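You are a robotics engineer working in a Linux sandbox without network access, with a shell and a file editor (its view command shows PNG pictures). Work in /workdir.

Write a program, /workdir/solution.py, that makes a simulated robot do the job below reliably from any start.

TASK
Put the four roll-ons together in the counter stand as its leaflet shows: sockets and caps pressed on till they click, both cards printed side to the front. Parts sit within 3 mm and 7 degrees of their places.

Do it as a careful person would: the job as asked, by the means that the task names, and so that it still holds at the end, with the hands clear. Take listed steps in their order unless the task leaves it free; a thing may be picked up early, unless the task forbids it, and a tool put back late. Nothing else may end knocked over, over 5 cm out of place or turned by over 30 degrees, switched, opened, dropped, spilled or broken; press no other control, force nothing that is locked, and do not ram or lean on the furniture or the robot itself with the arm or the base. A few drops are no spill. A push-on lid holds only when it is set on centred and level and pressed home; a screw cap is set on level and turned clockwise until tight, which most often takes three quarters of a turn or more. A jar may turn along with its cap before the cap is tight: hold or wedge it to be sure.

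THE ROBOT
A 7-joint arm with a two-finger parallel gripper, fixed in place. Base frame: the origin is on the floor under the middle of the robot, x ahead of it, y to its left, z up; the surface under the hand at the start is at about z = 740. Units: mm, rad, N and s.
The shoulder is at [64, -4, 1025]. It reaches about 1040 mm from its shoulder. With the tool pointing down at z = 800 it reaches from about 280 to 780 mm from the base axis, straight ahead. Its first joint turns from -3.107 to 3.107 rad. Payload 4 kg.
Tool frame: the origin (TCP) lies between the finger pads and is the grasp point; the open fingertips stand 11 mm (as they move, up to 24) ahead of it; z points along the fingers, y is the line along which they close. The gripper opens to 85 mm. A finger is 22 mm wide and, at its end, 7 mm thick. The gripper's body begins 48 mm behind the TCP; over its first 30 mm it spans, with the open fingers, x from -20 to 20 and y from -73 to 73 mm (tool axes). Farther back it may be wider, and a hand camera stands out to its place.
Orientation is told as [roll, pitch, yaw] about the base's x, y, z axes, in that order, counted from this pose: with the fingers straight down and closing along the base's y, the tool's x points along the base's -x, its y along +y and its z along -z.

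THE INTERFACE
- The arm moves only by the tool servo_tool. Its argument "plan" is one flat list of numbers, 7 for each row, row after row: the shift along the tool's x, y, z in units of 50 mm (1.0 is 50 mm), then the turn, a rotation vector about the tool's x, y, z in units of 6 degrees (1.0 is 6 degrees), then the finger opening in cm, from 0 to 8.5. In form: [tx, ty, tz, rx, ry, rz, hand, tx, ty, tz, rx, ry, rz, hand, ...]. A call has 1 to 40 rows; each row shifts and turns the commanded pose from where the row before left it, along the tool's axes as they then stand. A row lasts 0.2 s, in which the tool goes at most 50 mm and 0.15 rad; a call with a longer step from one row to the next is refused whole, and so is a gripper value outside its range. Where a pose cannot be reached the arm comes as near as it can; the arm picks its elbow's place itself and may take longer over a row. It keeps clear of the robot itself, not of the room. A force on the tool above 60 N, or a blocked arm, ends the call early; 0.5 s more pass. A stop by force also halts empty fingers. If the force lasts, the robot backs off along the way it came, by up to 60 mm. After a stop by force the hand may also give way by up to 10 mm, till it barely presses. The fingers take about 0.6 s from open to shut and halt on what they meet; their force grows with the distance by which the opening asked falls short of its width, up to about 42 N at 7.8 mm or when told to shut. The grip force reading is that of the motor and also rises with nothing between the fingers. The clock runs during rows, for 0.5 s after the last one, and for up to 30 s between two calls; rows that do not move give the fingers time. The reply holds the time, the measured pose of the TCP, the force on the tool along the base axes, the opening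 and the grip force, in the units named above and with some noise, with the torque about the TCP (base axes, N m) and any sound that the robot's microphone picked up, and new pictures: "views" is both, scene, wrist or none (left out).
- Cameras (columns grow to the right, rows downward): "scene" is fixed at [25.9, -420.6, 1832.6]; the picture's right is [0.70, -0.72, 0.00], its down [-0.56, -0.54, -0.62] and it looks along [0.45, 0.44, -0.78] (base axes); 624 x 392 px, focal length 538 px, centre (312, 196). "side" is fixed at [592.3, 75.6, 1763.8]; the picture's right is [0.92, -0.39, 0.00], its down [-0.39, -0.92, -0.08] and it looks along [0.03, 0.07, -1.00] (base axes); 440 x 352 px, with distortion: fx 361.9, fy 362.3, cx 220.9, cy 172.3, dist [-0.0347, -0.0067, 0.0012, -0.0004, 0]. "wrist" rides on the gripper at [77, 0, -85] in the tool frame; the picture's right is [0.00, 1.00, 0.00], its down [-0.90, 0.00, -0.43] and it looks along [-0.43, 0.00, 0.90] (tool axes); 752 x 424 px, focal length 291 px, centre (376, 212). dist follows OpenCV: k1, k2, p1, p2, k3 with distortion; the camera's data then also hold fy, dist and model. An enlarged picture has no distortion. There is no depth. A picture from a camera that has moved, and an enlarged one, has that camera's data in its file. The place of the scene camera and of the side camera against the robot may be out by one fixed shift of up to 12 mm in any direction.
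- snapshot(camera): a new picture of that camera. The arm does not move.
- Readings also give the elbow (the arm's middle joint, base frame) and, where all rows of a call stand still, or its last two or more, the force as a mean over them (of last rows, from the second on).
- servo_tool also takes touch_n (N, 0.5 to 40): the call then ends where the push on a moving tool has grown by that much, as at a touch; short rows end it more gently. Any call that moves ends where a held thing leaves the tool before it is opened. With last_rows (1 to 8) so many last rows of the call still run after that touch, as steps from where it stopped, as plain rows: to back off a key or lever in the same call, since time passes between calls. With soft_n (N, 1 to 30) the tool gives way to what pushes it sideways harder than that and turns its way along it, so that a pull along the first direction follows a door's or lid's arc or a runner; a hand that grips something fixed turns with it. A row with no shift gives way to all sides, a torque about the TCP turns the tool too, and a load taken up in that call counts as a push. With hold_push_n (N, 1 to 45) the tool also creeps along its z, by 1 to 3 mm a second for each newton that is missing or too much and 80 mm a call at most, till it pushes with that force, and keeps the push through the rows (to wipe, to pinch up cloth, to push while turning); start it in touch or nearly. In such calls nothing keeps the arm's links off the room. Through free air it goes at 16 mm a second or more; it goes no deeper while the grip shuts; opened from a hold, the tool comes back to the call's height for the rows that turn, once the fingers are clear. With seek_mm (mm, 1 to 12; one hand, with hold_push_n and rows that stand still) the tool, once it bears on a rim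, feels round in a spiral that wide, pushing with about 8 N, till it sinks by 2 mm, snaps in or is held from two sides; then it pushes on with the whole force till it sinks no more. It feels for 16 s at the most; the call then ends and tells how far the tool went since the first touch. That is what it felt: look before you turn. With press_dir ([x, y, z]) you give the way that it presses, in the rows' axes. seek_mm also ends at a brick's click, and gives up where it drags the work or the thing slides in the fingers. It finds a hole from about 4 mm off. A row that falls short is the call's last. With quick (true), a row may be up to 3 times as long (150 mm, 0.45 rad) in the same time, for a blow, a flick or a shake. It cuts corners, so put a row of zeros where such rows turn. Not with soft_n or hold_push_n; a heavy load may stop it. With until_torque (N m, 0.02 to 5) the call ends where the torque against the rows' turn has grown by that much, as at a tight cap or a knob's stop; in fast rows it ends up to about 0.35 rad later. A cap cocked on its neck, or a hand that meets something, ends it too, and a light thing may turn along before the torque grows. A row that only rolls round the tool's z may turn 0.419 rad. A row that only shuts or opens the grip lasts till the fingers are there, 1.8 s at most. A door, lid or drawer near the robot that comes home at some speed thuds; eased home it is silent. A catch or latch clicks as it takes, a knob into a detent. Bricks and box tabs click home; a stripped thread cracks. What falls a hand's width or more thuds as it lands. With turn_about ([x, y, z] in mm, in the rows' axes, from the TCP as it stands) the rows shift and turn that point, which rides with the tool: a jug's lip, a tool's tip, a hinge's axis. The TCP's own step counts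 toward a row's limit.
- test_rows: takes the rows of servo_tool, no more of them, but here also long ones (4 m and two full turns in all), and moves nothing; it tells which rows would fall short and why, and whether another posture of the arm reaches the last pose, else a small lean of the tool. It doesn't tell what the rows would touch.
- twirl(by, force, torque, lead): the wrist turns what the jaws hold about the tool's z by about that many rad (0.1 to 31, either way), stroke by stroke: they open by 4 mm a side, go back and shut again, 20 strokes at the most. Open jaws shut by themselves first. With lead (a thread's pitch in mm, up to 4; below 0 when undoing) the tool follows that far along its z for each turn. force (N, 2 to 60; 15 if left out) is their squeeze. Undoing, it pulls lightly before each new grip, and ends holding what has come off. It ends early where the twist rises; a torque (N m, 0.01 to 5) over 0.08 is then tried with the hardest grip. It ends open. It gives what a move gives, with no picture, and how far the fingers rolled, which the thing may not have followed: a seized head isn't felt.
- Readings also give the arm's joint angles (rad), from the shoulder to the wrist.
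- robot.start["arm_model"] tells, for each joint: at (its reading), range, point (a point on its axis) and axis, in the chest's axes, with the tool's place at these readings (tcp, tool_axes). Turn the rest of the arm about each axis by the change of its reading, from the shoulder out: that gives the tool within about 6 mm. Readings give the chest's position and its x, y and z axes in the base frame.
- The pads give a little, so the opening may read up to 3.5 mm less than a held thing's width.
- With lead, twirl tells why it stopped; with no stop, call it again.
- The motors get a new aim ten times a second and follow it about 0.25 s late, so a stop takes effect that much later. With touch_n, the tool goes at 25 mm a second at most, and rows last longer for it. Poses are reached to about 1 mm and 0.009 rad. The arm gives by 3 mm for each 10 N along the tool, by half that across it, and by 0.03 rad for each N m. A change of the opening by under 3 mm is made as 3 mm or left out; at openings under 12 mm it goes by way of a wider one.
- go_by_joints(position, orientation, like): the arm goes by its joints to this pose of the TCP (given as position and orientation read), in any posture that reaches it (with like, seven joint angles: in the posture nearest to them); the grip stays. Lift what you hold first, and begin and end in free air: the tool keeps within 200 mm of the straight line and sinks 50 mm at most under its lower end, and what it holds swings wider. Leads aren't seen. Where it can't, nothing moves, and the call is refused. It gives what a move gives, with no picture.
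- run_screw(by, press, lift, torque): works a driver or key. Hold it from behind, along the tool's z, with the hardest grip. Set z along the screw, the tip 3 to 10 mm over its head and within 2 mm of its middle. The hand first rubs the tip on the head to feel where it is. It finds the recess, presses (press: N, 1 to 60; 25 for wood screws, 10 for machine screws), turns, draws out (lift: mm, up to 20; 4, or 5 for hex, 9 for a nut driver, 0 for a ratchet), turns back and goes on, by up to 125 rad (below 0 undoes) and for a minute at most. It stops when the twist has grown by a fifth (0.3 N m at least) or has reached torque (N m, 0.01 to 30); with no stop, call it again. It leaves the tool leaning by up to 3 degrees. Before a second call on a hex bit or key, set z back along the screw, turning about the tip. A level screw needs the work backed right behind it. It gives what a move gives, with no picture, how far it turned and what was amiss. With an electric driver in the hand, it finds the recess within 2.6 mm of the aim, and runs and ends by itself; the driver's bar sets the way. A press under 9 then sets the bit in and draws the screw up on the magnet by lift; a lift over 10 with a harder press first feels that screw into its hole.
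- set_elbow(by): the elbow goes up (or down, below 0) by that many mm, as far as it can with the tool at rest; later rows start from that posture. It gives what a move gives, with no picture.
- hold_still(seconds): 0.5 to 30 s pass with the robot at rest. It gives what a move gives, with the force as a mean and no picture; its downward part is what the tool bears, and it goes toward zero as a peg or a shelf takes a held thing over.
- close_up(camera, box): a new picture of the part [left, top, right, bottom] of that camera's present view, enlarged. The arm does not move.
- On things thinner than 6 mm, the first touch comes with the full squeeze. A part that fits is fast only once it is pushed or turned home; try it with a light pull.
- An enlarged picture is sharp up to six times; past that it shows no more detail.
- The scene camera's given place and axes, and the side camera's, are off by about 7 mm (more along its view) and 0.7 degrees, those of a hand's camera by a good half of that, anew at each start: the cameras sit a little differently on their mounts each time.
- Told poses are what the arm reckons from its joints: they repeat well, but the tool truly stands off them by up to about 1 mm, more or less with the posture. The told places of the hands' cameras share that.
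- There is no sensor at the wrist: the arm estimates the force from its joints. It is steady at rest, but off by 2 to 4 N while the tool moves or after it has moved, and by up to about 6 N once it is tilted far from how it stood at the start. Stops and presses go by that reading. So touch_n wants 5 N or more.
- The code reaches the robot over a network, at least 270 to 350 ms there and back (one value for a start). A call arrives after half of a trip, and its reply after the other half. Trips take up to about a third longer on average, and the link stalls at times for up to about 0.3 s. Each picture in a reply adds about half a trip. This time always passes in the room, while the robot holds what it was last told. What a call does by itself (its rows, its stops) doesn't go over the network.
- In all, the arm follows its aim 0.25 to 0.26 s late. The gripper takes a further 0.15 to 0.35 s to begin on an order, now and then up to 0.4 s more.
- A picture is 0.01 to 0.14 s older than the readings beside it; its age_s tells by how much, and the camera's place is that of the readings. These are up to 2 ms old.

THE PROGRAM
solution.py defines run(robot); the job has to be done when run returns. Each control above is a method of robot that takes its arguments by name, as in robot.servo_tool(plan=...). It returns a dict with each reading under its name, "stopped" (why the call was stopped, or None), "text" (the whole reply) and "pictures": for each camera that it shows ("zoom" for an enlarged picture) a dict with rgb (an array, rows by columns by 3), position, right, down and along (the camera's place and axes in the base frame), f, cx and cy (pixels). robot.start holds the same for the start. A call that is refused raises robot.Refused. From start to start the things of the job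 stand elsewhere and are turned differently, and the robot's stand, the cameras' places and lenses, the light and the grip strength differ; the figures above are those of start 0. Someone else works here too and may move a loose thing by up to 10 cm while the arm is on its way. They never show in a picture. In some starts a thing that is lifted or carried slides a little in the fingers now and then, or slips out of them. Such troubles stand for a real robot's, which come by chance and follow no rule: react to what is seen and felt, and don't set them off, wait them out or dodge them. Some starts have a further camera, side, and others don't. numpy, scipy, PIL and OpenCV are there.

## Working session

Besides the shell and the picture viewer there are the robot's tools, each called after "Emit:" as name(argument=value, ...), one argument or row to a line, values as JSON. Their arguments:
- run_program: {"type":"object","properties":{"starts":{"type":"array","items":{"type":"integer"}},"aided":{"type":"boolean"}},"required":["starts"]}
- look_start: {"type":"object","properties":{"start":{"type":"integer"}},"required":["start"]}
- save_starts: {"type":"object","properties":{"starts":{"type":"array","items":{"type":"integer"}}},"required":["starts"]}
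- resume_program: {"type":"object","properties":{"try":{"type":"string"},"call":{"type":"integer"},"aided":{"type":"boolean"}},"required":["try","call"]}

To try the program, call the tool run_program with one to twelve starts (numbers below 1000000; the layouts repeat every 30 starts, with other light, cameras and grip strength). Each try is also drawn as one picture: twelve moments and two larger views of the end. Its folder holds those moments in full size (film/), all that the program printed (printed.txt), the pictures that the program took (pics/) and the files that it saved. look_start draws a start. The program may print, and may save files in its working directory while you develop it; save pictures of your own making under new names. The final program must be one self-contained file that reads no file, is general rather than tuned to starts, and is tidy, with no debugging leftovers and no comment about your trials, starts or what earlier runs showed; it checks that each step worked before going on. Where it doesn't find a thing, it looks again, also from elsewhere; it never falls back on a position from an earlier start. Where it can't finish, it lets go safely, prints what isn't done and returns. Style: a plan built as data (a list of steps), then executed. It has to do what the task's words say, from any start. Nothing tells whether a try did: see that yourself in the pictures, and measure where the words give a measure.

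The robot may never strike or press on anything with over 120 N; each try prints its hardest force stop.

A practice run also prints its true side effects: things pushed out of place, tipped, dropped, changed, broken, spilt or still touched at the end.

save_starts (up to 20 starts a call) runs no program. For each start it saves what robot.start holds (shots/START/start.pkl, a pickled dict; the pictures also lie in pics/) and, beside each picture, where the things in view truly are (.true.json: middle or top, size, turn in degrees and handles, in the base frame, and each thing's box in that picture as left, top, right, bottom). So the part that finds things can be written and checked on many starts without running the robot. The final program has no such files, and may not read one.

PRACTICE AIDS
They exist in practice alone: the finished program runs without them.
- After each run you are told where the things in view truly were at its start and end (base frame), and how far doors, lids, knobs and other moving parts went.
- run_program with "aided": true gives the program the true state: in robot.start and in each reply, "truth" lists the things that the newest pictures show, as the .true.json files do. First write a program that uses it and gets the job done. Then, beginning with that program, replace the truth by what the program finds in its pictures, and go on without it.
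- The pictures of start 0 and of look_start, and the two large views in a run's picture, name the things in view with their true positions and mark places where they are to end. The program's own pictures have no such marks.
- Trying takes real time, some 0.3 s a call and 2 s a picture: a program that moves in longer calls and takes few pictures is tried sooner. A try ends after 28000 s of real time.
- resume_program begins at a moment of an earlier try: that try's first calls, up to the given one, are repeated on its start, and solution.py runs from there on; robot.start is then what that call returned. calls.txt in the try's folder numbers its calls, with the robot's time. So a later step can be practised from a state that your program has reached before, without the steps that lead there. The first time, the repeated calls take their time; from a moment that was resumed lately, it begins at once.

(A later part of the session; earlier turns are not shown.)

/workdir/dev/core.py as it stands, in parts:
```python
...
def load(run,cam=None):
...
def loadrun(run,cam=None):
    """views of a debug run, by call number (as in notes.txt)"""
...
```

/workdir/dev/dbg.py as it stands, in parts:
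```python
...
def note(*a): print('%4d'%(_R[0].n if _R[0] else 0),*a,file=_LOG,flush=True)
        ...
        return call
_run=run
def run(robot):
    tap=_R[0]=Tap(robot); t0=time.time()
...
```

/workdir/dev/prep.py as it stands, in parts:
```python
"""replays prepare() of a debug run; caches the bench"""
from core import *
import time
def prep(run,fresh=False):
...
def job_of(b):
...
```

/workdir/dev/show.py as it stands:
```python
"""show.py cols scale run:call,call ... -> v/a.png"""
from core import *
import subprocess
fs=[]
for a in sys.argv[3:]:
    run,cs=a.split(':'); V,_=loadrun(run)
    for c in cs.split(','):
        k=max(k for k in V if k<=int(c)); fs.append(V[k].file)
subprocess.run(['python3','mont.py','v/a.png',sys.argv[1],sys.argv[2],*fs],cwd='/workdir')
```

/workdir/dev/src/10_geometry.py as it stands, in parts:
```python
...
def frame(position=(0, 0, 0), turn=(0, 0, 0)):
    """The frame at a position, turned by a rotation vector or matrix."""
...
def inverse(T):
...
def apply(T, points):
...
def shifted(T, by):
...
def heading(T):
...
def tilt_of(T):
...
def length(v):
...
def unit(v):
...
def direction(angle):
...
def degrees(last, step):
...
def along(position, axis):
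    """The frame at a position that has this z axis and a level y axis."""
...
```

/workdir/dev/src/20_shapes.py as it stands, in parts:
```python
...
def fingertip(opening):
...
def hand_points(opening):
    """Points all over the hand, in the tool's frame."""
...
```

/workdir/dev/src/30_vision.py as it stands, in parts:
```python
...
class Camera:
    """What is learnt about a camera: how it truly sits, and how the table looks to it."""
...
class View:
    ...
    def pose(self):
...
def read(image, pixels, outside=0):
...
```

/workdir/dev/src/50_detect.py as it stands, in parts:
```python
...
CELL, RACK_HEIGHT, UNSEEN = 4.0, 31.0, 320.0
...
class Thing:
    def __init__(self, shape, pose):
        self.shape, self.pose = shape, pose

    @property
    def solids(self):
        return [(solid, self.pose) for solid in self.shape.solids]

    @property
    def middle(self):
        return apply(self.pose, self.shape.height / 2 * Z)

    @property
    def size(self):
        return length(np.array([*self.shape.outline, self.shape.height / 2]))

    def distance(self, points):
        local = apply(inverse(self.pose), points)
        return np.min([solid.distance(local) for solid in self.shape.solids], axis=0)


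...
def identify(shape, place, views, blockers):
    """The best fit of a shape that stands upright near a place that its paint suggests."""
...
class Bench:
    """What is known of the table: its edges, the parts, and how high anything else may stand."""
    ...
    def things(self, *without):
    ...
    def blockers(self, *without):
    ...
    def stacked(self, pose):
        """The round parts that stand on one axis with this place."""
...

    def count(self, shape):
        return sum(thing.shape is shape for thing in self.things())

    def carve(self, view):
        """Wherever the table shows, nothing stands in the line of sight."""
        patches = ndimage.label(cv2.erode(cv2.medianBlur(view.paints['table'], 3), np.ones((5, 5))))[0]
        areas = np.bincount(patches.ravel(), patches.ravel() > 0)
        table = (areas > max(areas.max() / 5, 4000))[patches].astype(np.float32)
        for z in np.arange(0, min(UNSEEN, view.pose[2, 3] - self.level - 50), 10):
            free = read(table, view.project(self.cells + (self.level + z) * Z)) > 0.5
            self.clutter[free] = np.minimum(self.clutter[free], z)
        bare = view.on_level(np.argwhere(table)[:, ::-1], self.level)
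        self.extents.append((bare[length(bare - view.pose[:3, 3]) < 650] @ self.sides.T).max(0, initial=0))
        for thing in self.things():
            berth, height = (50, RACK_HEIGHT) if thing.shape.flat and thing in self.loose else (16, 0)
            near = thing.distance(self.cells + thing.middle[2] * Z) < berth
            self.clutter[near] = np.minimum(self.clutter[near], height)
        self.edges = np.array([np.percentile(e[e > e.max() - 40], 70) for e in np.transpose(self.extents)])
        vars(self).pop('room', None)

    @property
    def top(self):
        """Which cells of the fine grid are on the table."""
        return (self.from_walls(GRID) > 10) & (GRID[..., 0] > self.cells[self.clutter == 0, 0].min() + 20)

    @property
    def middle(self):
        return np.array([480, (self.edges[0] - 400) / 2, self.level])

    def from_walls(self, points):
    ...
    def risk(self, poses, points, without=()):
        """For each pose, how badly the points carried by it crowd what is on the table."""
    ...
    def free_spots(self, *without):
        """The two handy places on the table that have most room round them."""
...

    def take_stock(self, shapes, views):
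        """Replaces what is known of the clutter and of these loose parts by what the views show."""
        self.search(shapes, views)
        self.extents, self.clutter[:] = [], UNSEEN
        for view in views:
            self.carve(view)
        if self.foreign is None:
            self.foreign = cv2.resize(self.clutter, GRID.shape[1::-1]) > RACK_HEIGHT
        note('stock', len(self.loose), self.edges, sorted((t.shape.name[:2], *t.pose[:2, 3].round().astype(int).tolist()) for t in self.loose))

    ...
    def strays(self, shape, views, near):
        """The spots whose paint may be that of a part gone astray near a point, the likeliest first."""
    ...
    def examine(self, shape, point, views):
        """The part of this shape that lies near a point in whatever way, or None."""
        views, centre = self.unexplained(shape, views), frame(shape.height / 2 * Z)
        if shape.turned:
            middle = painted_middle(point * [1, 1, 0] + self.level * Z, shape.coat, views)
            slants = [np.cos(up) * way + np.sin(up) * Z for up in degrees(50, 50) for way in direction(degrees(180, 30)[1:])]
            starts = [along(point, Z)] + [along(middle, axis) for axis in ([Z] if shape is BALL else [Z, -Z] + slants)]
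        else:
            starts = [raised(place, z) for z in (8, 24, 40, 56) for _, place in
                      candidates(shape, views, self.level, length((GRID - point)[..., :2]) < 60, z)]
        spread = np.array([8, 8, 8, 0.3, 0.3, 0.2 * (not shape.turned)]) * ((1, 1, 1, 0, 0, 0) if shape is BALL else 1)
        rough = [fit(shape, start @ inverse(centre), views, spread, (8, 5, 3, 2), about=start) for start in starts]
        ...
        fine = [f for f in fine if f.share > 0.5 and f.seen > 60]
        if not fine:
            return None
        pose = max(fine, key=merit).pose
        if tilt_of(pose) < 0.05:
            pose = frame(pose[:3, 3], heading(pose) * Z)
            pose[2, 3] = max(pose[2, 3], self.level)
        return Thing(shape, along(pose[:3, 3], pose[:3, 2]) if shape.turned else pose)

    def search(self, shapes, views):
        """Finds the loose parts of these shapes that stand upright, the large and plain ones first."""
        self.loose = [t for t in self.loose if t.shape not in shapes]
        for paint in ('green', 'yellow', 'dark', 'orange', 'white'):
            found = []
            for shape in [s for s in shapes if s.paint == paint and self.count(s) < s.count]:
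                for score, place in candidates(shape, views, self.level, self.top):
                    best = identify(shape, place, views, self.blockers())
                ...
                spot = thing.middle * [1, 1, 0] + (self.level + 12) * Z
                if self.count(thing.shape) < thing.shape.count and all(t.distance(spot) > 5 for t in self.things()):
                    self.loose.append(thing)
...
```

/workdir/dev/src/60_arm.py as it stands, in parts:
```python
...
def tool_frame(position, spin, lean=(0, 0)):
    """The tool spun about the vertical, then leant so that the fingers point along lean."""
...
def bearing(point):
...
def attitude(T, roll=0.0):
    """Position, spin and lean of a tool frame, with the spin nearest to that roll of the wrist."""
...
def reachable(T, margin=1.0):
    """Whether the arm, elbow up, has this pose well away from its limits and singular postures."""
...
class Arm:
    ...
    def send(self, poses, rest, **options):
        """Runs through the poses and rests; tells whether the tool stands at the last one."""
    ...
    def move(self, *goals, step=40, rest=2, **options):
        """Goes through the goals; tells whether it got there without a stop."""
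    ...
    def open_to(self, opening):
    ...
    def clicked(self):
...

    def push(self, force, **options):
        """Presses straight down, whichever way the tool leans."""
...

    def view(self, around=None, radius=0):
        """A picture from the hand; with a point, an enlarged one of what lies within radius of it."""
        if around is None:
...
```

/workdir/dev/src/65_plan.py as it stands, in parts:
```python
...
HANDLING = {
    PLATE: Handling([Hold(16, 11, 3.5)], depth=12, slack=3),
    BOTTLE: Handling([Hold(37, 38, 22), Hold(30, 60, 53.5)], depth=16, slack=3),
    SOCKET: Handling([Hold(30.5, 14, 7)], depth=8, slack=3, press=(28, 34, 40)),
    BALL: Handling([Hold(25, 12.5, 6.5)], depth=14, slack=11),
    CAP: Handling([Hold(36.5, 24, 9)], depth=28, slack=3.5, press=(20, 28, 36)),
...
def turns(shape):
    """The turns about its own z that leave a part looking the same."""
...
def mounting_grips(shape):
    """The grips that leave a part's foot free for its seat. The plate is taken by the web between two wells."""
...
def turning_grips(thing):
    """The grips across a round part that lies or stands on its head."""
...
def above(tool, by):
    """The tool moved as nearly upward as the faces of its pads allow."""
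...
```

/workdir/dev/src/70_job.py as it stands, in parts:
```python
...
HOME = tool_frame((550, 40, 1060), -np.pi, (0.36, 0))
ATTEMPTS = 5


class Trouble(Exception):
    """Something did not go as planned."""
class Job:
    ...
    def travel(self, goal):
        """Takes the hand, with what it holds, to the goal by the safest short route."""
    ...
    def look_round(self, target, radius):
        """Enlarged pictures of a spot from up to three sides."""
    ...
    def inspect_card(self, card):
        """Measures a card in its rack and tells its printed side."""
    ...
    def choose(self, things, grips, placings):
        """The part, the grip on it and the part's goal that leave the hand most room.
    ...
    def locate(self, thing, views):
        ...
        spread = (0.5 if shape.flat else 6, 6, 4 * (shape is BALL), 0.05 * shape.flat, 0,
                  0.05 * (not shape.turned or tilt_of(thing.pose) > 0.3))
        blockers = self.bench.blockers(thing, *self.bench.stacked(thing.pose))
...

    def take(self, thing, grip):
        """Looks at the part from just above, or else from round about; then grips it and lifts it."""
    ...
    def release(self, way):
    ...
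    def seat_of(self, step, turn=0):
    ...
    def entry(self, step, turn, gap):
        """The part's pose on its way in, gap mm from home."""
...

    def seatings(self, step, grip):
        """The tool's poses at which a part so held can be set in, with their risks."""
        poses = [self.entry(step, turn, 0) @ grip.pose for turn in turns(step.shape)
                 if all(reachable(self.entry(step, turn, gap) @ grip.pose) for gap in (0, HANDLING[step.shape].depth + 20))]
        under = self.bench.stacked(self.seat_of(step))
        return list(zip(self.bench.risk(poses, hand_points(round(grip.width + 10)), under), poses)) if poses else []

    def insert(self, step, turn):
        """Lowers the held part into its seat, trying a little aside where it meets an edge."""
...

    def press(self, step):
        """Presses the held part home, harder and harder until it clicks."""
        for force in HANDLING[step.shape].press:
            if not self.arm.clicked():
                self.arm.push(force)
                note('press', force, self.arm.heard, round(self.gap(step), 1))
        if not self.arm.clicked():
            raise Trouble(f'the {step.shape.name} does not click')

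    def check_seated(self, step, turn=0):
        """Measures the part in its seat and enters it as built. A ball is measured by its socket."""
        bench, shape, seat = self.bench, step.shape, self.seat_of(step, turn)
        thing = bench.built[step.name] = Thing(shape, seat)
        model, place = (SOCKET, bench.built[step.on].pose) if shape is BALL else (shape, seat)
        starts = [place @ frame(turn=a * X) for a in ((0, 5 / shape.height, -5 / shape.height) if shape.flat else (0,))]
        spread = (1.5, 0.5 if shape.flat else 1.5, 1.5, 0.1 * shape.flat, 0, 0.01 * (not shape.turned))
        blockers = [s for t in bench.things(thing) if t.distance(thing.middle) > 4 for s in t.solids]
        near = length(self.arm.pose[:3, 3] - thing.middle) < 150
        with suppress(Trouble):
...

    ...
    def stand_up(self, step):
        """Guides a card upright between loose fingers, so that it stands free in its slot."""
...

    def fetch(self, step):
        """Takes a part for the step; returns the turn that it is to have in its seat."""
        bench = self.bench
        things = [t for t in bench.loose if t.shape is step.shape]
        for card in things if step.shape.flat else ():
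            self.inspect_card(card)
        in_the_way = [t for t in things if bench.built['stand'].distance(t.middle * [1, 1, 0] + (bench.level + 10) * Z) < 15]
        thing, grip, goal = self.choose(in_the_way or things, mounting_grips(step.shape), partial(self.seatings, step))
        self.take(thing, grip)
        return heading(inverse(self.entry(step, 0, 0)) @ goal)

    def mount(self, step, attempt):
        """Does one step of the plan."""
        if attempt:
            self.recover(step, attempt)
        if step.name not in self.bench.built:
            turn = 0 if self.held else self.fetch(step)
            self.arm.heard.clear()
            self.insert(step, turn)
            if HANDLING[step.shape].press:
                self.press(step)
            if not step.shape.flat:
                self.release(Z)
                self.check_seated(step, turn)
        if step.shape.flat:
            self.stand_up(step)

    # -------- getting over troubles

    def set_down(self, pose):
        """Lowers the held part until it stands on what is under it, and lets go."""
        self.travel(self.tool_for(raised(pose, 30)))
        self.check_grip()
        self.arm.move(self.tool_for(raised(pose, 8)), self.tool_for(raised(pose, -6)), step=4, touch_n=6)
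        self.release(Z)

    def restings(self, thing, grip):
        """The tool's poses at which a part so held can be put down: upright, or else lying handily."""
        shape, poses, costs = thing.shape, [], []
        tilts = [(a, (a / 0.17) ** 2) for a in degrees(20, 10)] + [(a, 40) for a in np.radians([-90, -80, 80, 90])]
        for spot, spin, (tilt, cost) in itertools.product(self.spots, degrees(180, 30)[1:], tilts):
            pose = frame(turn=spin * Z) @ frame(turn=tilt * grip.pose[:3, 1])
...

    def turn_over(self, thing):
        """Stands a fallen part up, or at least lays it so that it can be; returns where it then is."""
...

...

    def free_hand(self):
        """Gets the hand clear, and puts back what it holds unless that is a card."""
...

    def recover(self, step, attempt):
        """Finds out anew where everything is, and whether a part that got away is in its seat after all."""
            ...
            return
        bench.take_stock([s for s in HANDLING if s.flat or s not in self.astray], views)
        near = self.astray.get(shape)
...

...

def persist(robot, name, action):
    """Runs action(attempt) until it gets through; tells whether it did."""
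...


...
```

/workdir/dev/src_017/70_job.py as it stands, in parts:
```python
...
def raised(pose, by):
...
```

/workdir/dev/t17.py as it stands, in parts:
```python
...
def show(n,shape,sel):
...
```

```bash
cd /workdir/dev
python3 - <<'E'
p='src/50_detect.py'; s=open(p).read()
old=s[s.index("        for thing in self.things():\n            berth"):s.index("    @property\n    def top")]
new='''        self.edges = np.array([np.percentile(e[e > e.max() - 40], 70) for e in np.transpose(self.extents)])
        self.account_for(self.things())

    def account_for(self, things):
        """What stands where these parts are is no clutter."""
        for thing in things:
            berth, height = (50, RACK_HEIGHT) if thing.shape.flat and thing in self.loose else (16, 0)
            near = thing.distance(self.cells + thing.middle[2] * Z) < berth
            self.clutter[near] = np.minimum(self.clutter[near], height)
        vars(self).pop('room', None)

'''
s=s.replace(old,new)
open(p,'w').write(s)
E
cat > t26.py <<'E'
from prep import *
b,V,cam,L=prep('023_start17')
def rm(x,y): b.loose.remove(min(b.loose,key=lambda t:length(t.pose[:2,3]-(x,y))))
rm(408,417); rm(409,202); rm(693,410)
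st=b.built['stand']; b.built['plate']=Thing(PLATE,st.pose@frame((0,0,16))); b.built['bottle 2']=Thing(BOTTLE,st.pose@frame((-27,0,16)))
views=[V[k] for k in sorted(V) if 87<k<=115]
b.take_stock([],views)
th=Thing(BOTTLE,along((667.5,109.7,758.5),unit(np.array([1,.04,0]))))
b.loose.append(th); j=job_of(b); j.spots=b.free_spots(th); print(j.spots)
for acc in (0,1):
    if acc: b.account_for([th])
    gs=list(turning_grips(th)); out=[]
    for g in gs:
        poses=[g.on(th),above(g.on(th),g.rise)]
        if all(map(reachable,poses)): out.append((b.risk(poses,hand_points(g.opening),[th]).max(),g.cost,*np.degrees(attitude(poses[0])[3:])))
    print(len(gs),len(out)); print(np.array(sorted(out)[:8]))
    try: j.choose([th],turning_grips(th),partial(j.restings,th))
    except Trouble as e: print(e)
rm(720,84); j.choose([th],turning_grips(th),partial(j.restings,th))
E
time python3 t26.py
```

```text
calibrate 0.44 4755
calibrate 0.95 4989
stock 19 [588.003 992.151 803.78 ] [('ba', 507, 152), ('ba', 699, -151), ('ba', 710, 183), ('ba', 892, -117), ('bo', 354, 513), ('bo', 409, 202), ('bo', 693, 410), ('bo', 720, 84), ('ca', 428, -3), ('ca', 485, -117), ('ca', 645, -100), ('ca', 733, -94), ('he', 649, 507), ('pl', 409, 418), ('so', 447, 271), ('so', 459, 348), ('so', 662, 331), ('so', 715, 253), ('ti', 515, 511)]
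stock 16 [588.218 991.36  770.799] [('ba', 507, 152), ('ba', 699, -151), ('ba', 710, 183), ('ba', 892, -117), ('bo', 354, 513), ('bo', 720, 84), ('ca', 428, -3), ('ca', 485, -117), ('ca', 645, -100), ('ca', 733, -94), ('he', 649, 507), ('so', 447, 271), ('so', 459, 348), ('so', 662, 331), ('so', 715, 253), ('ti', 515, 511)]
(array([380.   , 134.109, 740.353]), array([ 380.   , -145.891,  740.353]))
972 166
[[1020.235    3.5   -177.709   22.482    0.899]
 [1021.087    3.5   -177.709   14.988    0.6  ]
 [1021.862    6.179 -179.695   14.572   15.247]
 [1022.256    6.179 -175.723   15.743  -14.035]
 [1023.361    1.5   -177.709   14.988    0.6  ]
 [1024.092    1.5   -177.709   22.482    0.899]
 [1025.87     6.179 -180.71    22.162   15.112]
 [1026.005    6.179 -174.709   23.298  -13.293]]
no such part can be reached
972 166
[[1017.886    3.5   -177.709   22.482    0.899]
 [1019.936    6.179 -175.723   15.743  -14.035]
 [1020.249    3.5   -177.709   14.988    0.6  ]
 [1021.344    6.179 -179.695   14.572   15.247]
 [1021.774    1.5   -177.709   22.482    0.899]
 [1022.447    6.179 -174.709   23.298  -13.293]
 [1023.       1.5   -177.709   14.988    0.6  ]
 [1023.024    6.179 -180.71    22.162   15.112]]
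no such part can be reached
choose 41.3 [667.5 109.7 758.5] [-177.709   22.482    0.899] 37 0
real	0m35.913s
user	0m41.401s
sys	0m0.656s
```

```bash
cd /workdir/dev; python3 - <<'E'
def sub(p,a,b,new):
    s=open(p).read(); i=s.index(a); j=s.index(b,i) if b else len(s); open(p,'w').write(s[:i]+new+s[j:])
def rep(p,a,new):
    s=open(p).read(); assert s.count(a)==1,(a,s.count(a)); open(p,'w').write(s.replace(a,new))
J='src/70_job.py'; D='src/50_detect.py'; A='src/60_arm.py'; P='src/65_plan.py'
sub(A,"    def push(self","    def view(",'''    def press(self, forces):
        """Presses down with each force in turn until it clicks, then backs off.

        The arm creeps outward under load, so the push is aimed a little inward.
        """
        way = unit(-Z - 0.25 * direction(bearing(self.pose[:3, 3])))
        for force in forces:
            if not self.clicked():
                self.send([], 4, hold_push_n=force, press_dir=(way @ self.aim[:3, :3]).tolist())
                note('press', force, self.heard)
        self.move(shifted(self.aim, -35 * way), step=12)

''')
rep(P,"press=(28, 34, 40)","press=(26, 33, 40)")
sub(J,"    def press(self, step):","    def check_seated",'''    def press(self, step):
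        """Presses a seated part home with the fingertips. If it does not click, it counts as loose again."""
        arm, bench, thing = self.arm, self.bench, self.bench.built[step.name]
        top = apply(thing.pose, (thing.shape.height + fingertip(PRESSING)) * Z)
        poses = [pose for pose in (tool_frame(top, spin) for spin in turns(thing.shape)) if reachable(pose)]
        if poses:
            costs = bench.risk(poses, hand_points(PRESSING), bench.stacked(thing.pose))
            pose = poses[np.argmin(costs + [abs(attitude(p)[3] - attitude(arm.aim)[3]) for p in poses])]
            arm.open_to(PRESSING)
            self.travel(raised(pose, 10))
            arm.move(raised(pose, -4), step=3, touch_n=6)
            note('top', (arm.pose - pose)[:3, 3])
            arm.press(HANDLING[thing.shape].press)
        if not arm.clicked():
            bench.loose.append(bench.built.pop(step.name))
            raise Trouble(f'the {thing.shape.name} does not click')

''')
rep(J,"ATTEMPTS = 5\n","ATTEMPTS = 6\nPRESSING = 22  # the opening at which both fingertips bear on a socket's rim\n")
rep(J,'''    def seatings(self, step, grip):
        """The tool's poses at which a part so held can be set in, with their risks."""''','''    def seatings(self, step, leaving, grip):
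        """The tool's poses at which a part so held can be set in, with their risks once the leaving parts are gone."""''')
rep(J,"        under = self.bench.stacked(self.seat_of(step))\n","        under = self.bench.stacked(self.seat_of(step)) + leaving\n")
sub(J,"    def fetch(self, step):","    # -------- getting over",'''    def fetch(self, step):
        """Takes a part for the step, first of all one that lies on the stand; returns its turn in the seat."""
        bench, shape = self.bench, step.shape
        things = [t for t in bench.loose if t.shape is shape]
        for card in things if shape.flat else ():
            self.inspect_card(card)
        in_the_way = [t for t in things if bench.on_stand(t)]
        things = in_the_way or [t for t in things if t.upright] or things
        for _ in range(4):
            if things and not any(t.upright for t in things):
                things = self.turn_over(things[0])
        things = [t for t in things if t.upright]
        thing, grip, goal = self.choose(things, mounting_grips(shape), partial(self.seatings, step, in_the_way))
        self.take(thing, grip)
        return heading(inverse(self.entry(step, 0, 0)) @ goal)

    def mount(self, step, attempt):
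        """Does one step of the plan."""
        if attempt:
            self.recover(step, attempt)
        else:
            self.arm.heard.clear()
        if step.name not in self.bench.built:
            turn = 0 if self.held else self.fetch(step)
            self.insert(step, turn)
            if not step.shape.flat:
                self.release(Z)
                self.check_seated(step, turn)
        if HANDLING[step.shape].press and not self.arm.clicked():
            self.press(step)
        if step.shape.flat:
            self.stand_up(step)

''')
sub(J,"    def restings(self","        \"\"\"The tool's poses at which a part so held can be put","    def restings(self, thing, spots, grip):\n")
rep(J,"itertools.product(self.spots, ","itertools.product(spots, ")
sub(J,"    def turn_over(self","    def free_hand",'''    def look_for(self, shape, point):
        """The part of this shape near a point, as a list that is empty if there is none."""
        return self.bench.examine(shape, point, self.look_round(point, 65 if shape.turned else 150))

    def turn_over(self, thing):
        """Stands a fallen part up, or at least lays it so that it can be, and looks for it there."""
        _, grip, goal = self.choose([thing], turning_grips(thing), partial(self.restings, thing, self.bench.free_spots(thing)))
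        self.take(thing, grip)
        thing.pose, self.astray[thing.shape] = goal, goal[:3, 3]
        self.set_down(goal)
        return self.look_for(thing.shape, thing.middle)

''')
sub(J,"        bench.take_stock([s for s in HANDLING if s.flat or","def persist",'''        bench.take_stock([HEADER, TICKET], views)
        near = self.astray.get(shape, bench.middle)
        if bench.count(shape) < shape.count and length((near - self.seat_of(step)[:3, 3])[:2]) < 60:
            with suppress(Trouble):
                self.check_seated(step)
        for point in bench.strays(shape, views, near) if not shape.flat else ():
            if bench.count(shape) < shape.count:
                with suppress(Trouble):
                    self.look_for(shape, point)

    def withdraw(self, attempt):
        """Puts down whatever is still held, at last on what is right under it, and takes the hand away."""
        if self.held and attempt > 1:
            self.arm.move(raised(self.arm.aim, self.bench.level - self.arm.aim[2, 3]), step=5, touch_n=6)
            self.release(Z)
        self.free_hand()
        if self.held:
            self.set_down(frame(self.bench.free_spots()[0], heading(self.held.pose) * Z))
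            self.travel(HOME)


''')
rep(D,'''    def distance(self, points):
        local = apply(inverse(self.pose), points)''','''    @property
    def upright(self):
        return not self.shape.turned or tilt_of(self.pose) < 0.3

    def distance(self, points):
        local = apply(inverse(self.pose), points)''')
rep(J,"0.05 * (not shape.turned or tilt_of(thing.pose) > 0.3))","0.05 * (not shape.turned or not thing.upright))")
rep(D,'''    def count(self, shape):''','''    def on_stand(self, thing):
        return self.built['stand'].distance(thing.middle * [1, 1, 0] + (self.level + 10) * Z) < 15

    def count(self, shape):''')
sub(D,"    def take_stock(self","        self.extents, self.clutter[:]",'''    def confirms(self, thing, views):
        found = identify(thing.shape, thing.pose, views, self.blockers(thing, *self.stacked(thing.pose)))
        if found.share < 0.6: note('   unsure', thing.shape.name, thing.middle, round(found.share, 2), found.seen, (found.pose - thing.pose)[:3, 3])
        return found.share > 0.45 and length((found.pose - thing.pose)[:3, 3]) < 6

    def take_stock(self, shapes, views):
        """Looks anew for the loose parts of these shapes, checks that the others are in their places, and maps the clutter."""
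        self.loose = [t for t in self.loose if t.shape not in shapes and self.confirms(t, views)]
        self.search(shapes, views)
''')
rep(D,"        self.loose = [t for t in self.loose if t.shape not in shapes]\n","")
rep(D,'"""The part of this shape that lies near a point in whatever way, or None."""','"""Enters the part of this shape that lies near a point in whatever way; returns a list of what it entered."""')
sub(D,"        if not fine:\n","    def search(",'''        if not fine:
            return []
        pose = max(fine, key=merit).pose
        if tilt_of(pose) < 0.05:
            pose = frame(pose[:3, 3], heading(pose) * Z)
            pose[2, 3] = max(pose[2, 3], self.level)
        self.loose.append(Thing(shape, along(pose[:3, 3], pose[:3, 2]) if shape.turned else pose))
        self.account_for(self.loose[-1:])
        return self.loose[-1:]

''')
# state dumps
s=open('dbg.py').read()
s=s.replace("_run=run\n",'''_persist=persist
def _dump(job,tag):
    b=job.bench; T=lambda t:(t.shape.name,t.pose)
    d={k:v for k,v in vars(b).items() if k not in('loose','built','room')}
    pickle.dump((d,[T(t) for t in b.loose],{k:T(t) for k,t in b.built.items()},vars(job.arm.camera),job.arm.aim),open(f'state_{_R[0].n}_{tag}.pk','wb'))
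def persist(robot,name,action):
    job=getattr(action,'func',action).__self__
    def act(attempt):
        try: action(attempt)
        except Exception: _dump(job,'trouble'); raise
    return _persist(robot,name,act)
_run=run
''')
open('dbg.py','w').write(s)
s=open('prep.py').read()
s+='''
def state(run,n):
    d,loose,built,cam,aim=pickle.load(open(_g.glob(f'/workdir/runs/{run}/state_{n}_*.pk')[0],'rb'))
    b=Bench(); vars(b).update(d); sh={s.name:s for s in [*HANDLING,STAND]}
    b.loose=[Thing(sh[n],p) for n,p in loose]; b.built={k:Thing(sh[n],p) for k,(n,p) in built.items()}
    c=Camera(); vars(c).update(cam); V,_=loadrun(run,c)
    return b,V,aim
'''
s=s.replace("from core import *","from core import *\nimport glob as _g")
open('prep.py','w').write(s)
E
cat > lint.py <<'E'
"""undefined / unused names in solution.py"""
import ast,builtins,sys,re,collections
src=open(sys.argv[1] if len(sys.argv)>1 else '/workdir/solution.py').read(); t=ast.parse(src)
stores=set(); loads=collections.Counter(); attrs=collections.Counter(); defs=[]
for n in ast.walk(t):
    if isinstance(n,ast.Name): (loads.update([n.id]) if isinstance(n.ctx,ast.Load) else stores.add(n.id))
    elif isinstance(n,(ast.FunctionDef,ast.ClassDef)): stores.add(n.name); defs.append(n.name)
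    elif isinstance(n,ast.arg): stores.add(n.arg)
    elif isinstance(n,ast.alias): stores.add(n.asname or n.name); defs.append(n.asname or n.name)
    elif isinstance(n,ast.ExceptHandler) and n.name: stores.add(n.name)
    elif isinstance(n,ast.Attribute): (attrs.update([n.attr]) if isinstance(n.ctx,ast.Load) else defs.append(n.attr))
print('undefined',[n for n in loads if n not in stores and not hasattr(builtins,n)])
print('unused',sorted({n for n in list(stores)+defs if n not in loads and n not in attrs and not n.startswith('__')}))
for f in ast.walk(t):
    if isinstance(f,ast.FunctionDef):
        st={n.id for n in ast.walk(f) if isinstance(n,ast.Name) and isinstance(n.ctx,ast.Store)}|{a.arg for a in f.args.args}
        ld={n.id for n in ast.walk(f) if isinstance(n,ast.Name) and isinstance(n.ctx,ast.Load)}
        if st-ld-{'self','_'}: print('  local',f.name,st-ld-{'self','_'})
own=set(defs)|stores
print('self attrs unknown',sorted({m for m in re.findall(r'(?:self|arm|bench|thing)\.(\w+)',src) if m not in own}))
E
./mk.sh dbg.py slip.py; python3 lint.py
```

```text
undefined []
unused ['SLIDE', '_', 'os', 'plug', 'truth']
  local edges {'eye'}
self attrs unknown []
```

```bash
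cd /workdir/dev; python3 - <<'E'
p='src/70_job.py'; s=open(p).read()
s=s.replace("""        for point in bench.strays(shape, views, near) if not shape.flat else ():
            if bench.count(shape) < shape.count:
""","""        for point in bench.strays(shape, views, near) if bench.lacks(shape) and not shape.flat else ():
            if bench.lacks(shape):
""").replace("if bench.count(shape) < shape.count and length(","if bench.lacks(shape) and length(")
open(p,'w').write(s)
p='src/50_detect.py'; s=open(p).read()
s=s.replace("""    def count(self, shape):
        return sum(thing.shape is shape for thing in self.things())""","""    def lacks(self, shape):
        return sum(thing.shape is shape for thing in self.things()) < shape.count""")
s=s.replace("self.count(s) < s.count","self.lacks(s)").replace("self.count(thing.shape) < thing.shape.count","self.lacks(thing.shape)")
open(p,'w').write(s)
E
grep -n "\.count(" src/*; sed -i '/^SLIDE = /d' src/30_vision.py; ./mk.sh dbg.py slip.py; python3 lint.py
```

```text
undefined []
unused ['_', 'os', 'plug', 'truth']
  local edges {'eye'}
self attrs unknown []
```

Emit:
run_program(
  starts=[16,17,19,20],
)

```text
start 16: the program ran to its end; ended at 1950 s after 875 calls; force stops 0; side effects: none; picture: runs/026_start16/film.png
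truly, at the start (base frame, mm): wooden counter stand middle [657.0, 105.0, 756.0], turned -86.0 degrees; green well plate middle [507.0, 106.0, 748.0], turned -94.0 degrees; green header card middle [677.0, 493.0, 810.0], turned 6.0 degrees; yellow ticket middle [544.0, 478.0, 768.0], turned 6.0 degrees; brown roll-on bottle middle [586.0, 375.0, 772.0], turned 46.0 degrees; white roller ball middle [380.0, -153.0, 752.0], turned 24.0 degrees; brown roll-on bottle middle [781.0, 226.0, 772.0], turned 97.0 degrees; white roller ball middle [504.0, -195.0, 752.0], turned -89.0 degrees; brown roll-on bottle middle [425.0, 282.0, 772.0], turned 176.0 degrees; white roller ball middle [756.0, 30.0, 752.0], turned -100.0 degrees; brown roll-on bottle middle [709.0, 411.0, 772.0], turned -57.0 degrees; white roller ball middle [875.0, -189.0, 752.0], turned 162.0 degrees; white ball socket middle [543.0, 277.0, 750.0], turned -79.0 degrees; orange cap middle [567.0, -139.0, 760.0], turned 175.0 degrees; white ball socket middle [630.0, 281.0, 750.0], turned -88.0 degrees; orange cap middle [633.0, -165.0, 760.0], turned -87.0 degrees
truly, at the end (base frame, mm): wooden counter stand middle [657.0, 105.0, 756.0], turned -86.0 degrees; green well plate middle [656.0, 106.0, 764.0], turned -86.0 degrees; green header card middle [677.0, 493.0, 810.0], turned 6.0 degrees; yellow ticket middle [544.0, 478.0, 768.0], turned 6.0 degrees; brown roll-on bottle middle [658.0, 78.0, 788.0], turned 50.0 degrees; white roller ball middle [657.0, 78.0, 831.0], turned 28.0 degrees; brown roll-on bottle middle [649.0, 186.0, 788.0], turned 56.0 degrees; white roller ball middle [654.0, 133.0, 831.0], turned -87.0 degrees; brown roll-on bottle middle [653.0, 133.0, 788.0], turned -178.0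 degrees; white roller ball middle [662.0, 24.0, 831.0], turned -119.0 degrees; brown roll-on bottle middle [662.0, 25.0, 788.0], turned -23.0 degrees; white roller ball middle [650.0, 186.0, 831.0], turned 135.0 degrees; white ball socket middle [653.0, 133.0, 822.0], turned -75.0 degrees; orange cap middle [653.0, 133.0, 829.0], turned 179.0 degrees; white ball socket middle [649.0, 186.0, 822.0], turned -42.0 degrees; orange cap middle [658.0, 78.0, 828.0], turned -83.0 degrees
plate: injected slip
bottle 3: injected slip
socket 3: injected slip
ball 2: injected slip
cap 1: the cap is not in its seat
cap 1: the cap does not go in
cap 1: the stand is not where it was
cap 1: the stand is not where it was
cap 1: no such part can be reached
cap 1: no such part can be reached
Not done: cap 1, cap 4, header card, ticket

start 17: the program ran to its end; ended at 2048 s after 872 calls; force stops 0; side effects: none; picture: runs/026_start17/film.png
truly, at the start (base frame, mm): wooden counter stand middle [601.0, 151.0, 756.0], turned -88.0 degrees; green well plate middle [409.0, 418.0, 748.0], turned 0.0 degrees; green header card middle [650.0, 510.0, 810.0], turned -2.0 degrees; yellow ticket middle [516.0, 511.0, 768.0], turned -2.0 degrees; brown roll-on bottle middle [410.0, 202.0, 772.0], turned 22.0 degrees; white roller ball middle [508.0, 152.0, 752.0], turned -108.0 degrees; brown roll-on bottle middle [355.0, 513.0, 772.0], turned 100.0 degrees; white roller ball middle [711.0, 183.0, 752.0], turned -23.0 degrees; brown roll-on bottle middle [694.0, 410.0, 772.0], turned 90.0 degrees; white roller ball middle [700.0, -151.0, 752.0], turned 3.0 degrees; brown roll-on bottle middle [721.0, 84.0, 772.0], turned 147.0 degrees; white roller ball middle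 [893.0, -117.0, 752.0], turned 119.0 degrees; white ball socket middle [448.0, 271.0, 750.0], turned -135.0 degrees; orange cap middle [429.0, -3.0, 760.0], turned -76.0 degrees; white ball socket middle [460.0, 348.0, 750.0], turned -104.0 degrees; orange cap middle [485.0, -117.0, 760.0], turned -69.0 degrees
truly, at the end (base frame, mm): wooden counter stand middle [601.0, 151.0, 756.0], turned -88.0 degrees; green well plate middle [601.0, 150.0, 764.0], turned -88.0 degrees; green header card middle [650.0, 510.0, 810.0], turned -2.0 degrees; yellow ticket middle [516.0, 511.0, 768.0], turned -2.0 degrees; brown roll-on bottle middle [600.0, 177.0, 788.0], turned 25.0 degrees; white roller ball middle [601.0, 177.0, 831.0], turned -92.0 degrees; brown roll-on bottle middle [598.0, 232.0, 788.0], turned 42.0 degrees; white roller ball middle [598.0, 231.0, 831.0], turned -23.0 degrees; brown roll-on bottle middle [603.0, 122.0, 788.0], turned 100.0 degrees; white roller ball middle [603.0, 123.0, 831.0], turned -38.0 degrees; brown roll-on bottle middle [604.0, 70.0, 788.0], turned 179.0 degrees; white roller ball middle [604.0, 70.0, 831.0], turned 164.0 degrees; white ball socket middle [600.0, 177.0, 822.0], turned -133.0 degrees; orange cap middle [604.0, 70.0, 829.0], turned -76.0 degrees; white ball socket middle [603.0, 122.0, 822.0], turned -102.0 degrees; orange cap middle [600.0, 177.0, 828.0], turned -67.0 degrees
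bottle 3: injected slip
socket 3: injected slip
ball 3: injected slip
cap 2: the cap is not where it was
cap 4: injected slip
cap 4: the cap is not in its seat
cap 4: the stand is not where it was
cap 4: the stand is not where it was
cap 4: the stand is not where it was
cap 4: the stand is not where it was
Not done: cap 4, header card, ticket

start 19: the program ran to its end; ended at 1314 s after 571 calls; force stops 0; side effects: none; picture: runs/026_start19/film.png
truly, at the start (base frame, mm): wooden counter stand middle [615.0, -30.0, 756.0], turned -90.0 degrees; green well plate middle [418.0, -23.0, 748.0], turned -24.0 degrees; green header card middle [673.0, 319.0, 810.0], turned -10.0 degrees; yellow ticket middle [540.0, 340.0, 768.0], turned -10.0 degrees; brown roll-on bottle middle [379.0, 266.0, 772.0], turned 44.0 degrees; white roller ball middle [489.0, -138.0, 752.0], turned 142.0 degrees; brown roll-on bottle middle [493.0, 232.0, 772.0], turned -3.0 degrees; white roller ball middle [506.0, -396.0, 752.0], turned -43.0 degrees; brown roll-on bottle middle [607.0, 241.0, 772.0], turned 95.0 degrees; white roller ball middle [657.0, -187.0, 752.0], turned 55.0 degrees; brown roll-on bottle middle [714.0, 30.0, 772.0], turned 82.0 degrees; white roller ball middle [353.0, -133.0, 752.0], turned -130.0 degrees; white ball socket middle [493.0, 160.0, 750.0], turned -91.0 degrees; orange cap middle [391.0, -272.0, 760.0], turned -119.0 degrees; white ball socket middle [430.0, 135.0, 750.0], turned 30.0 degrees; orange cap middle [539.0, -334.0, 760.0], turned -68.0 degrees
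truly, at the end (base frame, mm): wooden counter stand middle [615.0, -30.0, 756.0], turned -90.0 degrees; green well plate middle [616.0, -30.0, 764.0], turned -90.0 degrees; green header card middle [673.0, 319.0, 810.0], turned -10.0 degrees; yellow ticket middle [540.0, 340.0, 768.0], turned -10.0 degrees; brown roll-on bottle middle [616.0, -58.0, 788.0], turned 48.0 degrees; white roller ball middle [489.0, -138.0, 752.0], turned 142.0 degrees; brown roll-on bottle middle [616.0, -4.0, 788.0], turned -3.0 degrees; white roller ball middle [506.0, -396.0, 752.0], turned -43.0 degrees; brown roll-on bottle middle [615.0, -112.0, 788.0], turned 94.0 degrees; white roller ball middle [657.0, -187.0, 752.0], turned 55.0 degrees; brown roll-on bottle middle [616.0, 50.0, 788.0], turned 73.0 degrees; white roller ball middle [353.0, -133.0, 752.0], turned -130.0 degrees; white ball socket middle [510.0, 159.0, 750.0], turned -68.0 degrees; orange cap middle [391.0, -272.0, 760.0], turned -119.0 degrees; white ball socket middle [616.0, -4.0, 822.0], turned 31.0 degrees; orange cap middle [539.0, -334.0, 760.0], turned -68.0 degrees
plate: injected slip
bottle 4: injected slip
socket 3: the hand did not get where it was sent (stopped in row 7: the held thing left the tool; the commanded pose is now the measured one)
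socket 1: injected slip
socket 4: no such part can be reached
socket 4: no such part can be reached
socket 4: no such part can be reached
socket 4: no such part can be reached
socket 4: no such part can be reached
socket 4: no such part can be reached
Not done: socket 4, ball 2, ball 3, ball 1, ball 4, cap 2, cap 3, cap 1, cap 4, header card, ticket

start 20: the program ran to its end; ended at 2431 s after 1061 calls; force stops 0; side effects: none; picture: runs/026_start20/film.png
truly, at the start (base frame, mm): wooden counter stand middle [610.0, 47.0, 756.0], turned -96.0 degrees; green well plate middle [492.0, 31.0, 748.0], turned -90.0 degrees; green header card middle [653.0, 379.0, 810.0], turned -3.0 degrees; yellow ticket middle [519.0, 383.0, 768.0], turned -3.0 degrees; brown roll-on bottle middle [408.0, 213.0, 772.0], turned -13.0 degrees; white roller ball middle [389.0, -9.0, 752.0], turned -171.0 degrees; brown roll-on bottle middle [538.0, 312.0, 772.0], turned 20.0 degrees; white roller ball middle [399.0, -133.0, 752.0], turned 151.0 degrees; brown roll-on bottle middle [627.0, 268.0, 772.0], turned 42.0 degrees; white roller ball middle [893.0, -268.0, 752.0], turned 15.0 degrees; brown roll-on bottle middle [723.0, 156.0, 772.0], turned 66.0 degrees; white roller ball middle [717.0, 49.0, 752.0], turned 21.0 degrees; white ball socket middle [513.0, 226.0, 750.0], turned -98.0 degrees; orange cap middle [477.0, -276.0, 760.0], turned 155.0 degrees; white ball socket middle [568.0, 223.0, 750.0], turned -94.0 degrees; orange cap middle [563.0, -271.0, 760.0], turned -58.0 degrees
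truly, at the end (base frame, mm): wooden counter stand middle [610.0, 47.0, 756.0], turned -96.0 degrees; green well plate middle [610.0, 47.0, 764.0], turned -96.0 degrees; green header card middle [653.0, 379.0, 810.0], turned -3.0 degrees; yellow ticket middle [519.0, 383.0, 768.0], turned -3.0 degrees; brown roll-on bottle middle [608.0, 19.0, 788.0], turned -38.0 degrees; white roller ball middle [613.0, 74.0, 831.0], turned 146.0 degrees; brown roll-on bottle middle [618.0, 128.0, 788.0], turned -7.0 degrees; white roller ball middle [608.0, 20.0, 831.0], turned 146.0 degrees; brown roll-on bottle middle [613.0, 74.0, 788.0], turned 36.0 degrees; white roller ball middle [618.0, 128.0, 831.0], turned -37.0 degrees; brown roll-on bottle middle [601.0, -34.0, 788.0], turned 15.0 degrees; white roller ball middle [601.0, -34.0, 831.0], turned 14.0 degrees; white ball socket middle [601.0, -34.0, 822.0], turned -104.0 degrees; orange cap middle [608.0, 19.0, 828.0], turned 149.0 degrees; white ball socket middle [618.0, 128.0, 822.0], turned 40.0 degrees; orange cap middle [613.0, 74.0, 829.0], turned -72.0 degrees
plate: injected slip
bottle 2: the bottle is not where it was
bottle 1: injected slip
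bottle 4: no such part can be reached
bottle 4: no such part can be reached
socket 4: injected slip
ball 3: injected slip
cap 3: injected slip
cap 3: the cap is not in its seat
cap 3: the stand is not where it was
cap 3: the stand is not where it was
cap 3: the cap does not go in
cap 3: no such part can be reached
Not done: cap 3, cap 1, cap 4, header card, ticket
```

```bash
cd /workdir; ls runs | tail -8; sed -n '/cap 2 0/,$p' runs/026_start16/notes.txt | cut -c1-170 | grep -v travel | head -110
```

```text
023_start19
023_start20
024_start6
025_start6
026_start16
026_start17
026_start19
026_start20
 507 ==== cap 2 0
 507 choose 0.0 [ 631.5 -164.4  740.2] [-60.   0.  -0.] 36.5 0
 512 found 0.99 294 [0.2 1.  0. ]
 516 grip 0.69 148 [-1.7  0.2  1.4] [ 0.  -0.3  0. ]
 518 stand 0.97 182 [-0.   0.2]
 519 grip 0.68 148 [-1.7  0.2  1.3] [ 0.1 -0.3  0. ]
 522 gap -0.6 [ 0.7 -0.2]
 526 seated 0.92 145 [-0.2  0.8  1.2] [0. 0. 0.]
 529 top [ 1.  -0.1  1.1]
 530 press 20 ['snap']
 532 ==== cap 3 0
 532 choose 0.0 [ 565.1 -138.2  740.2] [-75.   0.  -0.] 36.5 0
 536 found 0.97 292 [0.6 0.8 0. ]
 540 grip 0.65 148 [-1.   0.5  1.3] [-0.  -0.4  0. ]
 542 stand 0.97 184 [-0.2 -0.1]
 543 grip 0.64 148 [-1.   0.4  1.2] [ 0.1 -0.4  0. ]
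 546 gap -0.4 [ 1.1 -0.3]
 550 seated 0.85 146 [0.  1.1 2.2] [0. 0. 0.]
 550 ==== cap 1 0
 550 choose 0.0 [ 760.7 -128.6  740.2] [-75.   0.  -0.] 36.5 0
 554 found 0.98 292 [1.  0.7 0. ]
 558 grip 0.63 146 [-1.  -0.4  1.4] [-0.2 -0.4 -0. ]
 560 stand 0.62 156 [0.9 0.3]
 561 grip 0.67 147 [-1.  -0.4  1.4] [-0.1 -0.3 -0. ]
 564 gap -0.6 [ 1.3 -0.2]
 568 seated 0.6 146 [-0.4  3.2  4.9] [ 0.  0. -0.]
 576 seated 0.37 433 [-0.9  0.1 -0.5] [ 0.  0. -0.]
 576 TROUBLE the cap is not in its seat
 576 ==== cap 1 1
 606 follow 0.93 2514 [-0.3 -0.7]
 606 stock 3 [ 538.7 1040.3  764.2] [('ca', 696, -185), ('he', 676, 491), ('ti', 543, 478)]
 613 seated 0.27 414 [-1.4 -0.3 -0.4] [0. 0. 0.]
 613    stray cap 0.94 [660.   24.  825.2]
 613    stray cap 0.41 [ 540.  -344.   780.2]
 613    stray cap 0.29 [656.   68.  780.2]
 613    stray cap 0.27 [ 540.  -300.   825.2]
 620        0.77 432 2.1 [660.5  24.8 827.5] [0.0, 0.0, 1.0]
 620        0.77 434 2.1 [660.5  24.8 827.5] [0.0, 0.0, 1.0]
 620        0.77 434 2.1 [660.5  24.8 827.5] [0.0, 0.0, 1.0]
 620 choose 0.0 [660.4  24.8 807.7] [-255.   -0.    0.] 36.5 0
 625 found 0.88 292 [ 0.9 -0.1  0. ]
 629 grip 0.58 146 [ 0.3 -0.2 -0.1] [-0.1 -0.4 -0. ]
 631 stand 0.44 123 [-0.6 -2. ]
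 632 grip 0.57 147 [ 0.3 -0.1 -0.1] [-0.1 -0.3 -0. ]
 634 gap 23.9 [ 0.2 -0.6]
 636 grip 0.56 147 [ 0.1 -0.1 -0.1] [-0.1  0.2 -0. ]
 638 gap 23.8 [0.5 0.1]
 640 grip 0.57 147 [-0.  -0.  -0.1] [-0.   0.5 -0. ]
 642 gap 23.4 [ 1.3 -0.9]
 644 grip 0.54 147 [ 0.  -0.1 -0.1] [-0.   0.5  0. ]
 646 gap 23.9 [-0.3 -0.6]
 649 grip 0.59 147 [-0.  -0.  -0.1] [ 0.   0.6 -0. ]
 651 gap 23.5 [ 0.9 -0.5]
 653 grip 0.52 147 [-0.  -0.1 -0.1] [ 0.1  0.6 -0. ]
 655 gap 23.2 [ 0.9 -1.9]
 658 grip 0.55 148 [-0.  -0.  -0.1] [ 0.   0.7 -0. ]
 660 gap 23.2 [ 2.2 -0.6]
 663 grip 0.54 147 [-0.  -0.1 -0.1] [ 0.1  0.7 -0. ]
 665 gap 23.2 [ 1.  -1.8]
 668 grip 0.57 148 [-0.   0.  -0.1] [ 0.1  0.7 -0. ]
 670 gap 23.7 [ 0.1 -0.1]
 672 grip 0.56 147 [-0.1 -0.  -0.1] [ 0.1  0.7 -0. ]
 674 gap 23.1 [ 0.9 -1.3]
 675 TROUBLE the cap does not go in
 675 ==== cap 1 2
 679 grip 0.48 147 [ 0.  -0.1 -0.2] [ 0.2  0.6 -0. ]
 710 follow 0.93 2012 [0.6 1.8]
 710 stock 3 [ 538.5 1040.5  846. ] [('ca', 696, -185), ('he', 676, 491), ('ti', 543, 478)]
 717 seated 0.01 277 [-0.1 -0.1 -0.6] [ 0.  0. -0.]
 717    stray cap 0.9 [660.   24.  825.2]
 717    stray cap 0.38 [656.   72.  780.2]
 717    stray cap 0.32 [ 536.  -344.   780.2]
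 717    stray cap 0.25 [ 540.  -304.   825.2]
 724        0.68 436 1.7 [660.3  24.4 827.4] [0.01, -0.0, 1.0]
 724        0.67 435 1.7 [660.3  24.4 827.4] [0.0, -0.0, 1.0]
 724        0.67 435 1.7 [660.3  24.4 827.4] [0.01, -0.0, 1.0]
 724 choose 19.2 [660.2  24.4 807.7] [-90.   0.  15.] 36.5 0
 729 found 0.99 136 [ 0.7 -0.1  0. ]
 733 grip 0.8 142 [ 0.5  0.3 -0.6] [0.1 0.1 0. ]
 735 stand 0.0 4 [0. 0.]
 735 TROUBLE the stand is not where it was
 735 ==== cap 1 3
 739 grip 0.8 142 [ 0.5  0.3 -0.6] [0.1 0.2 0. ]
 770 follow 0.95 1742 [-0.  -0.1]
 770 stock 3 [ 537.7 1039.3  818.4] [('ca', 696, -185), ('he', 676, 491), ('ti', 543, 477)]
 777 seated 0.15 239 [ 0.7 -0.2 -0.2] [ 0.  0. -0.]
 777    stray cap 0.84 [660.   20.  825.2]
 777    stray cap 0.5 [656.   68.  800.2]
 777    stray cap 0.36 [652.  144.  825.2]
 777    stray cap 0.33 [ 536.  -344.   780.2]
 777    stray cap 0.22 [ 540.  -304.   825.2]
 784        0.64 438 1.6 [660.7  24.8 827.1] [-0.01, -0.01, 1.0]
 784        0.64 438 1.5 [660.7  24.8 827.1] [-0.01, -0.01, 1.0]
 784        0.64 438 1.5 [660.7  24.8 827.1] [-0.01, -0.01, 1.0]
 784 choose 44.5 [660.9  25.  807.4] [-90.  -0. -20.] 36.5 0
 788 found 0.95 160 [ 0.4 -0.4  0. ]
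 792 grip 0.53 151 [ 0.1  0.3 -0.8] [ 0.  -1.2  0. ]
 794 stand 0.0 0 [0. 0.]
 794 TROUBLE the stand is not where it was
 794 ==== cap 1 4
 798 grip 0.54 151 [ 0.4  0.3 -1.1] [-0.  -1.3  0. ]
 830 follow 0.95 442 [0.1 0. ]
 830 stock 3 [ 538.3 1040.4  761.1] [('ca', 696, -185), ('he', 676, 491), ('ti', 543, 477)]
 837 seated 0.0 228 [0. 0. 0.] [0. 0. 0.]
 837    stray cap 0.82 [660.   20.  825.2]
 837    stray cap 0.62 [652.  140.  825.2]
 837    stray cap 0.57 [656.   76.  800.2]
 837    stray cap 0.42 [ 536.  -344.   780.2]
 837    stray cap 0.28 [ 540.  -300.   825.2]
 844        0.67 438 1.7 [661.   24.7 827.1] [-0.02, -0.01, 1.0]
```

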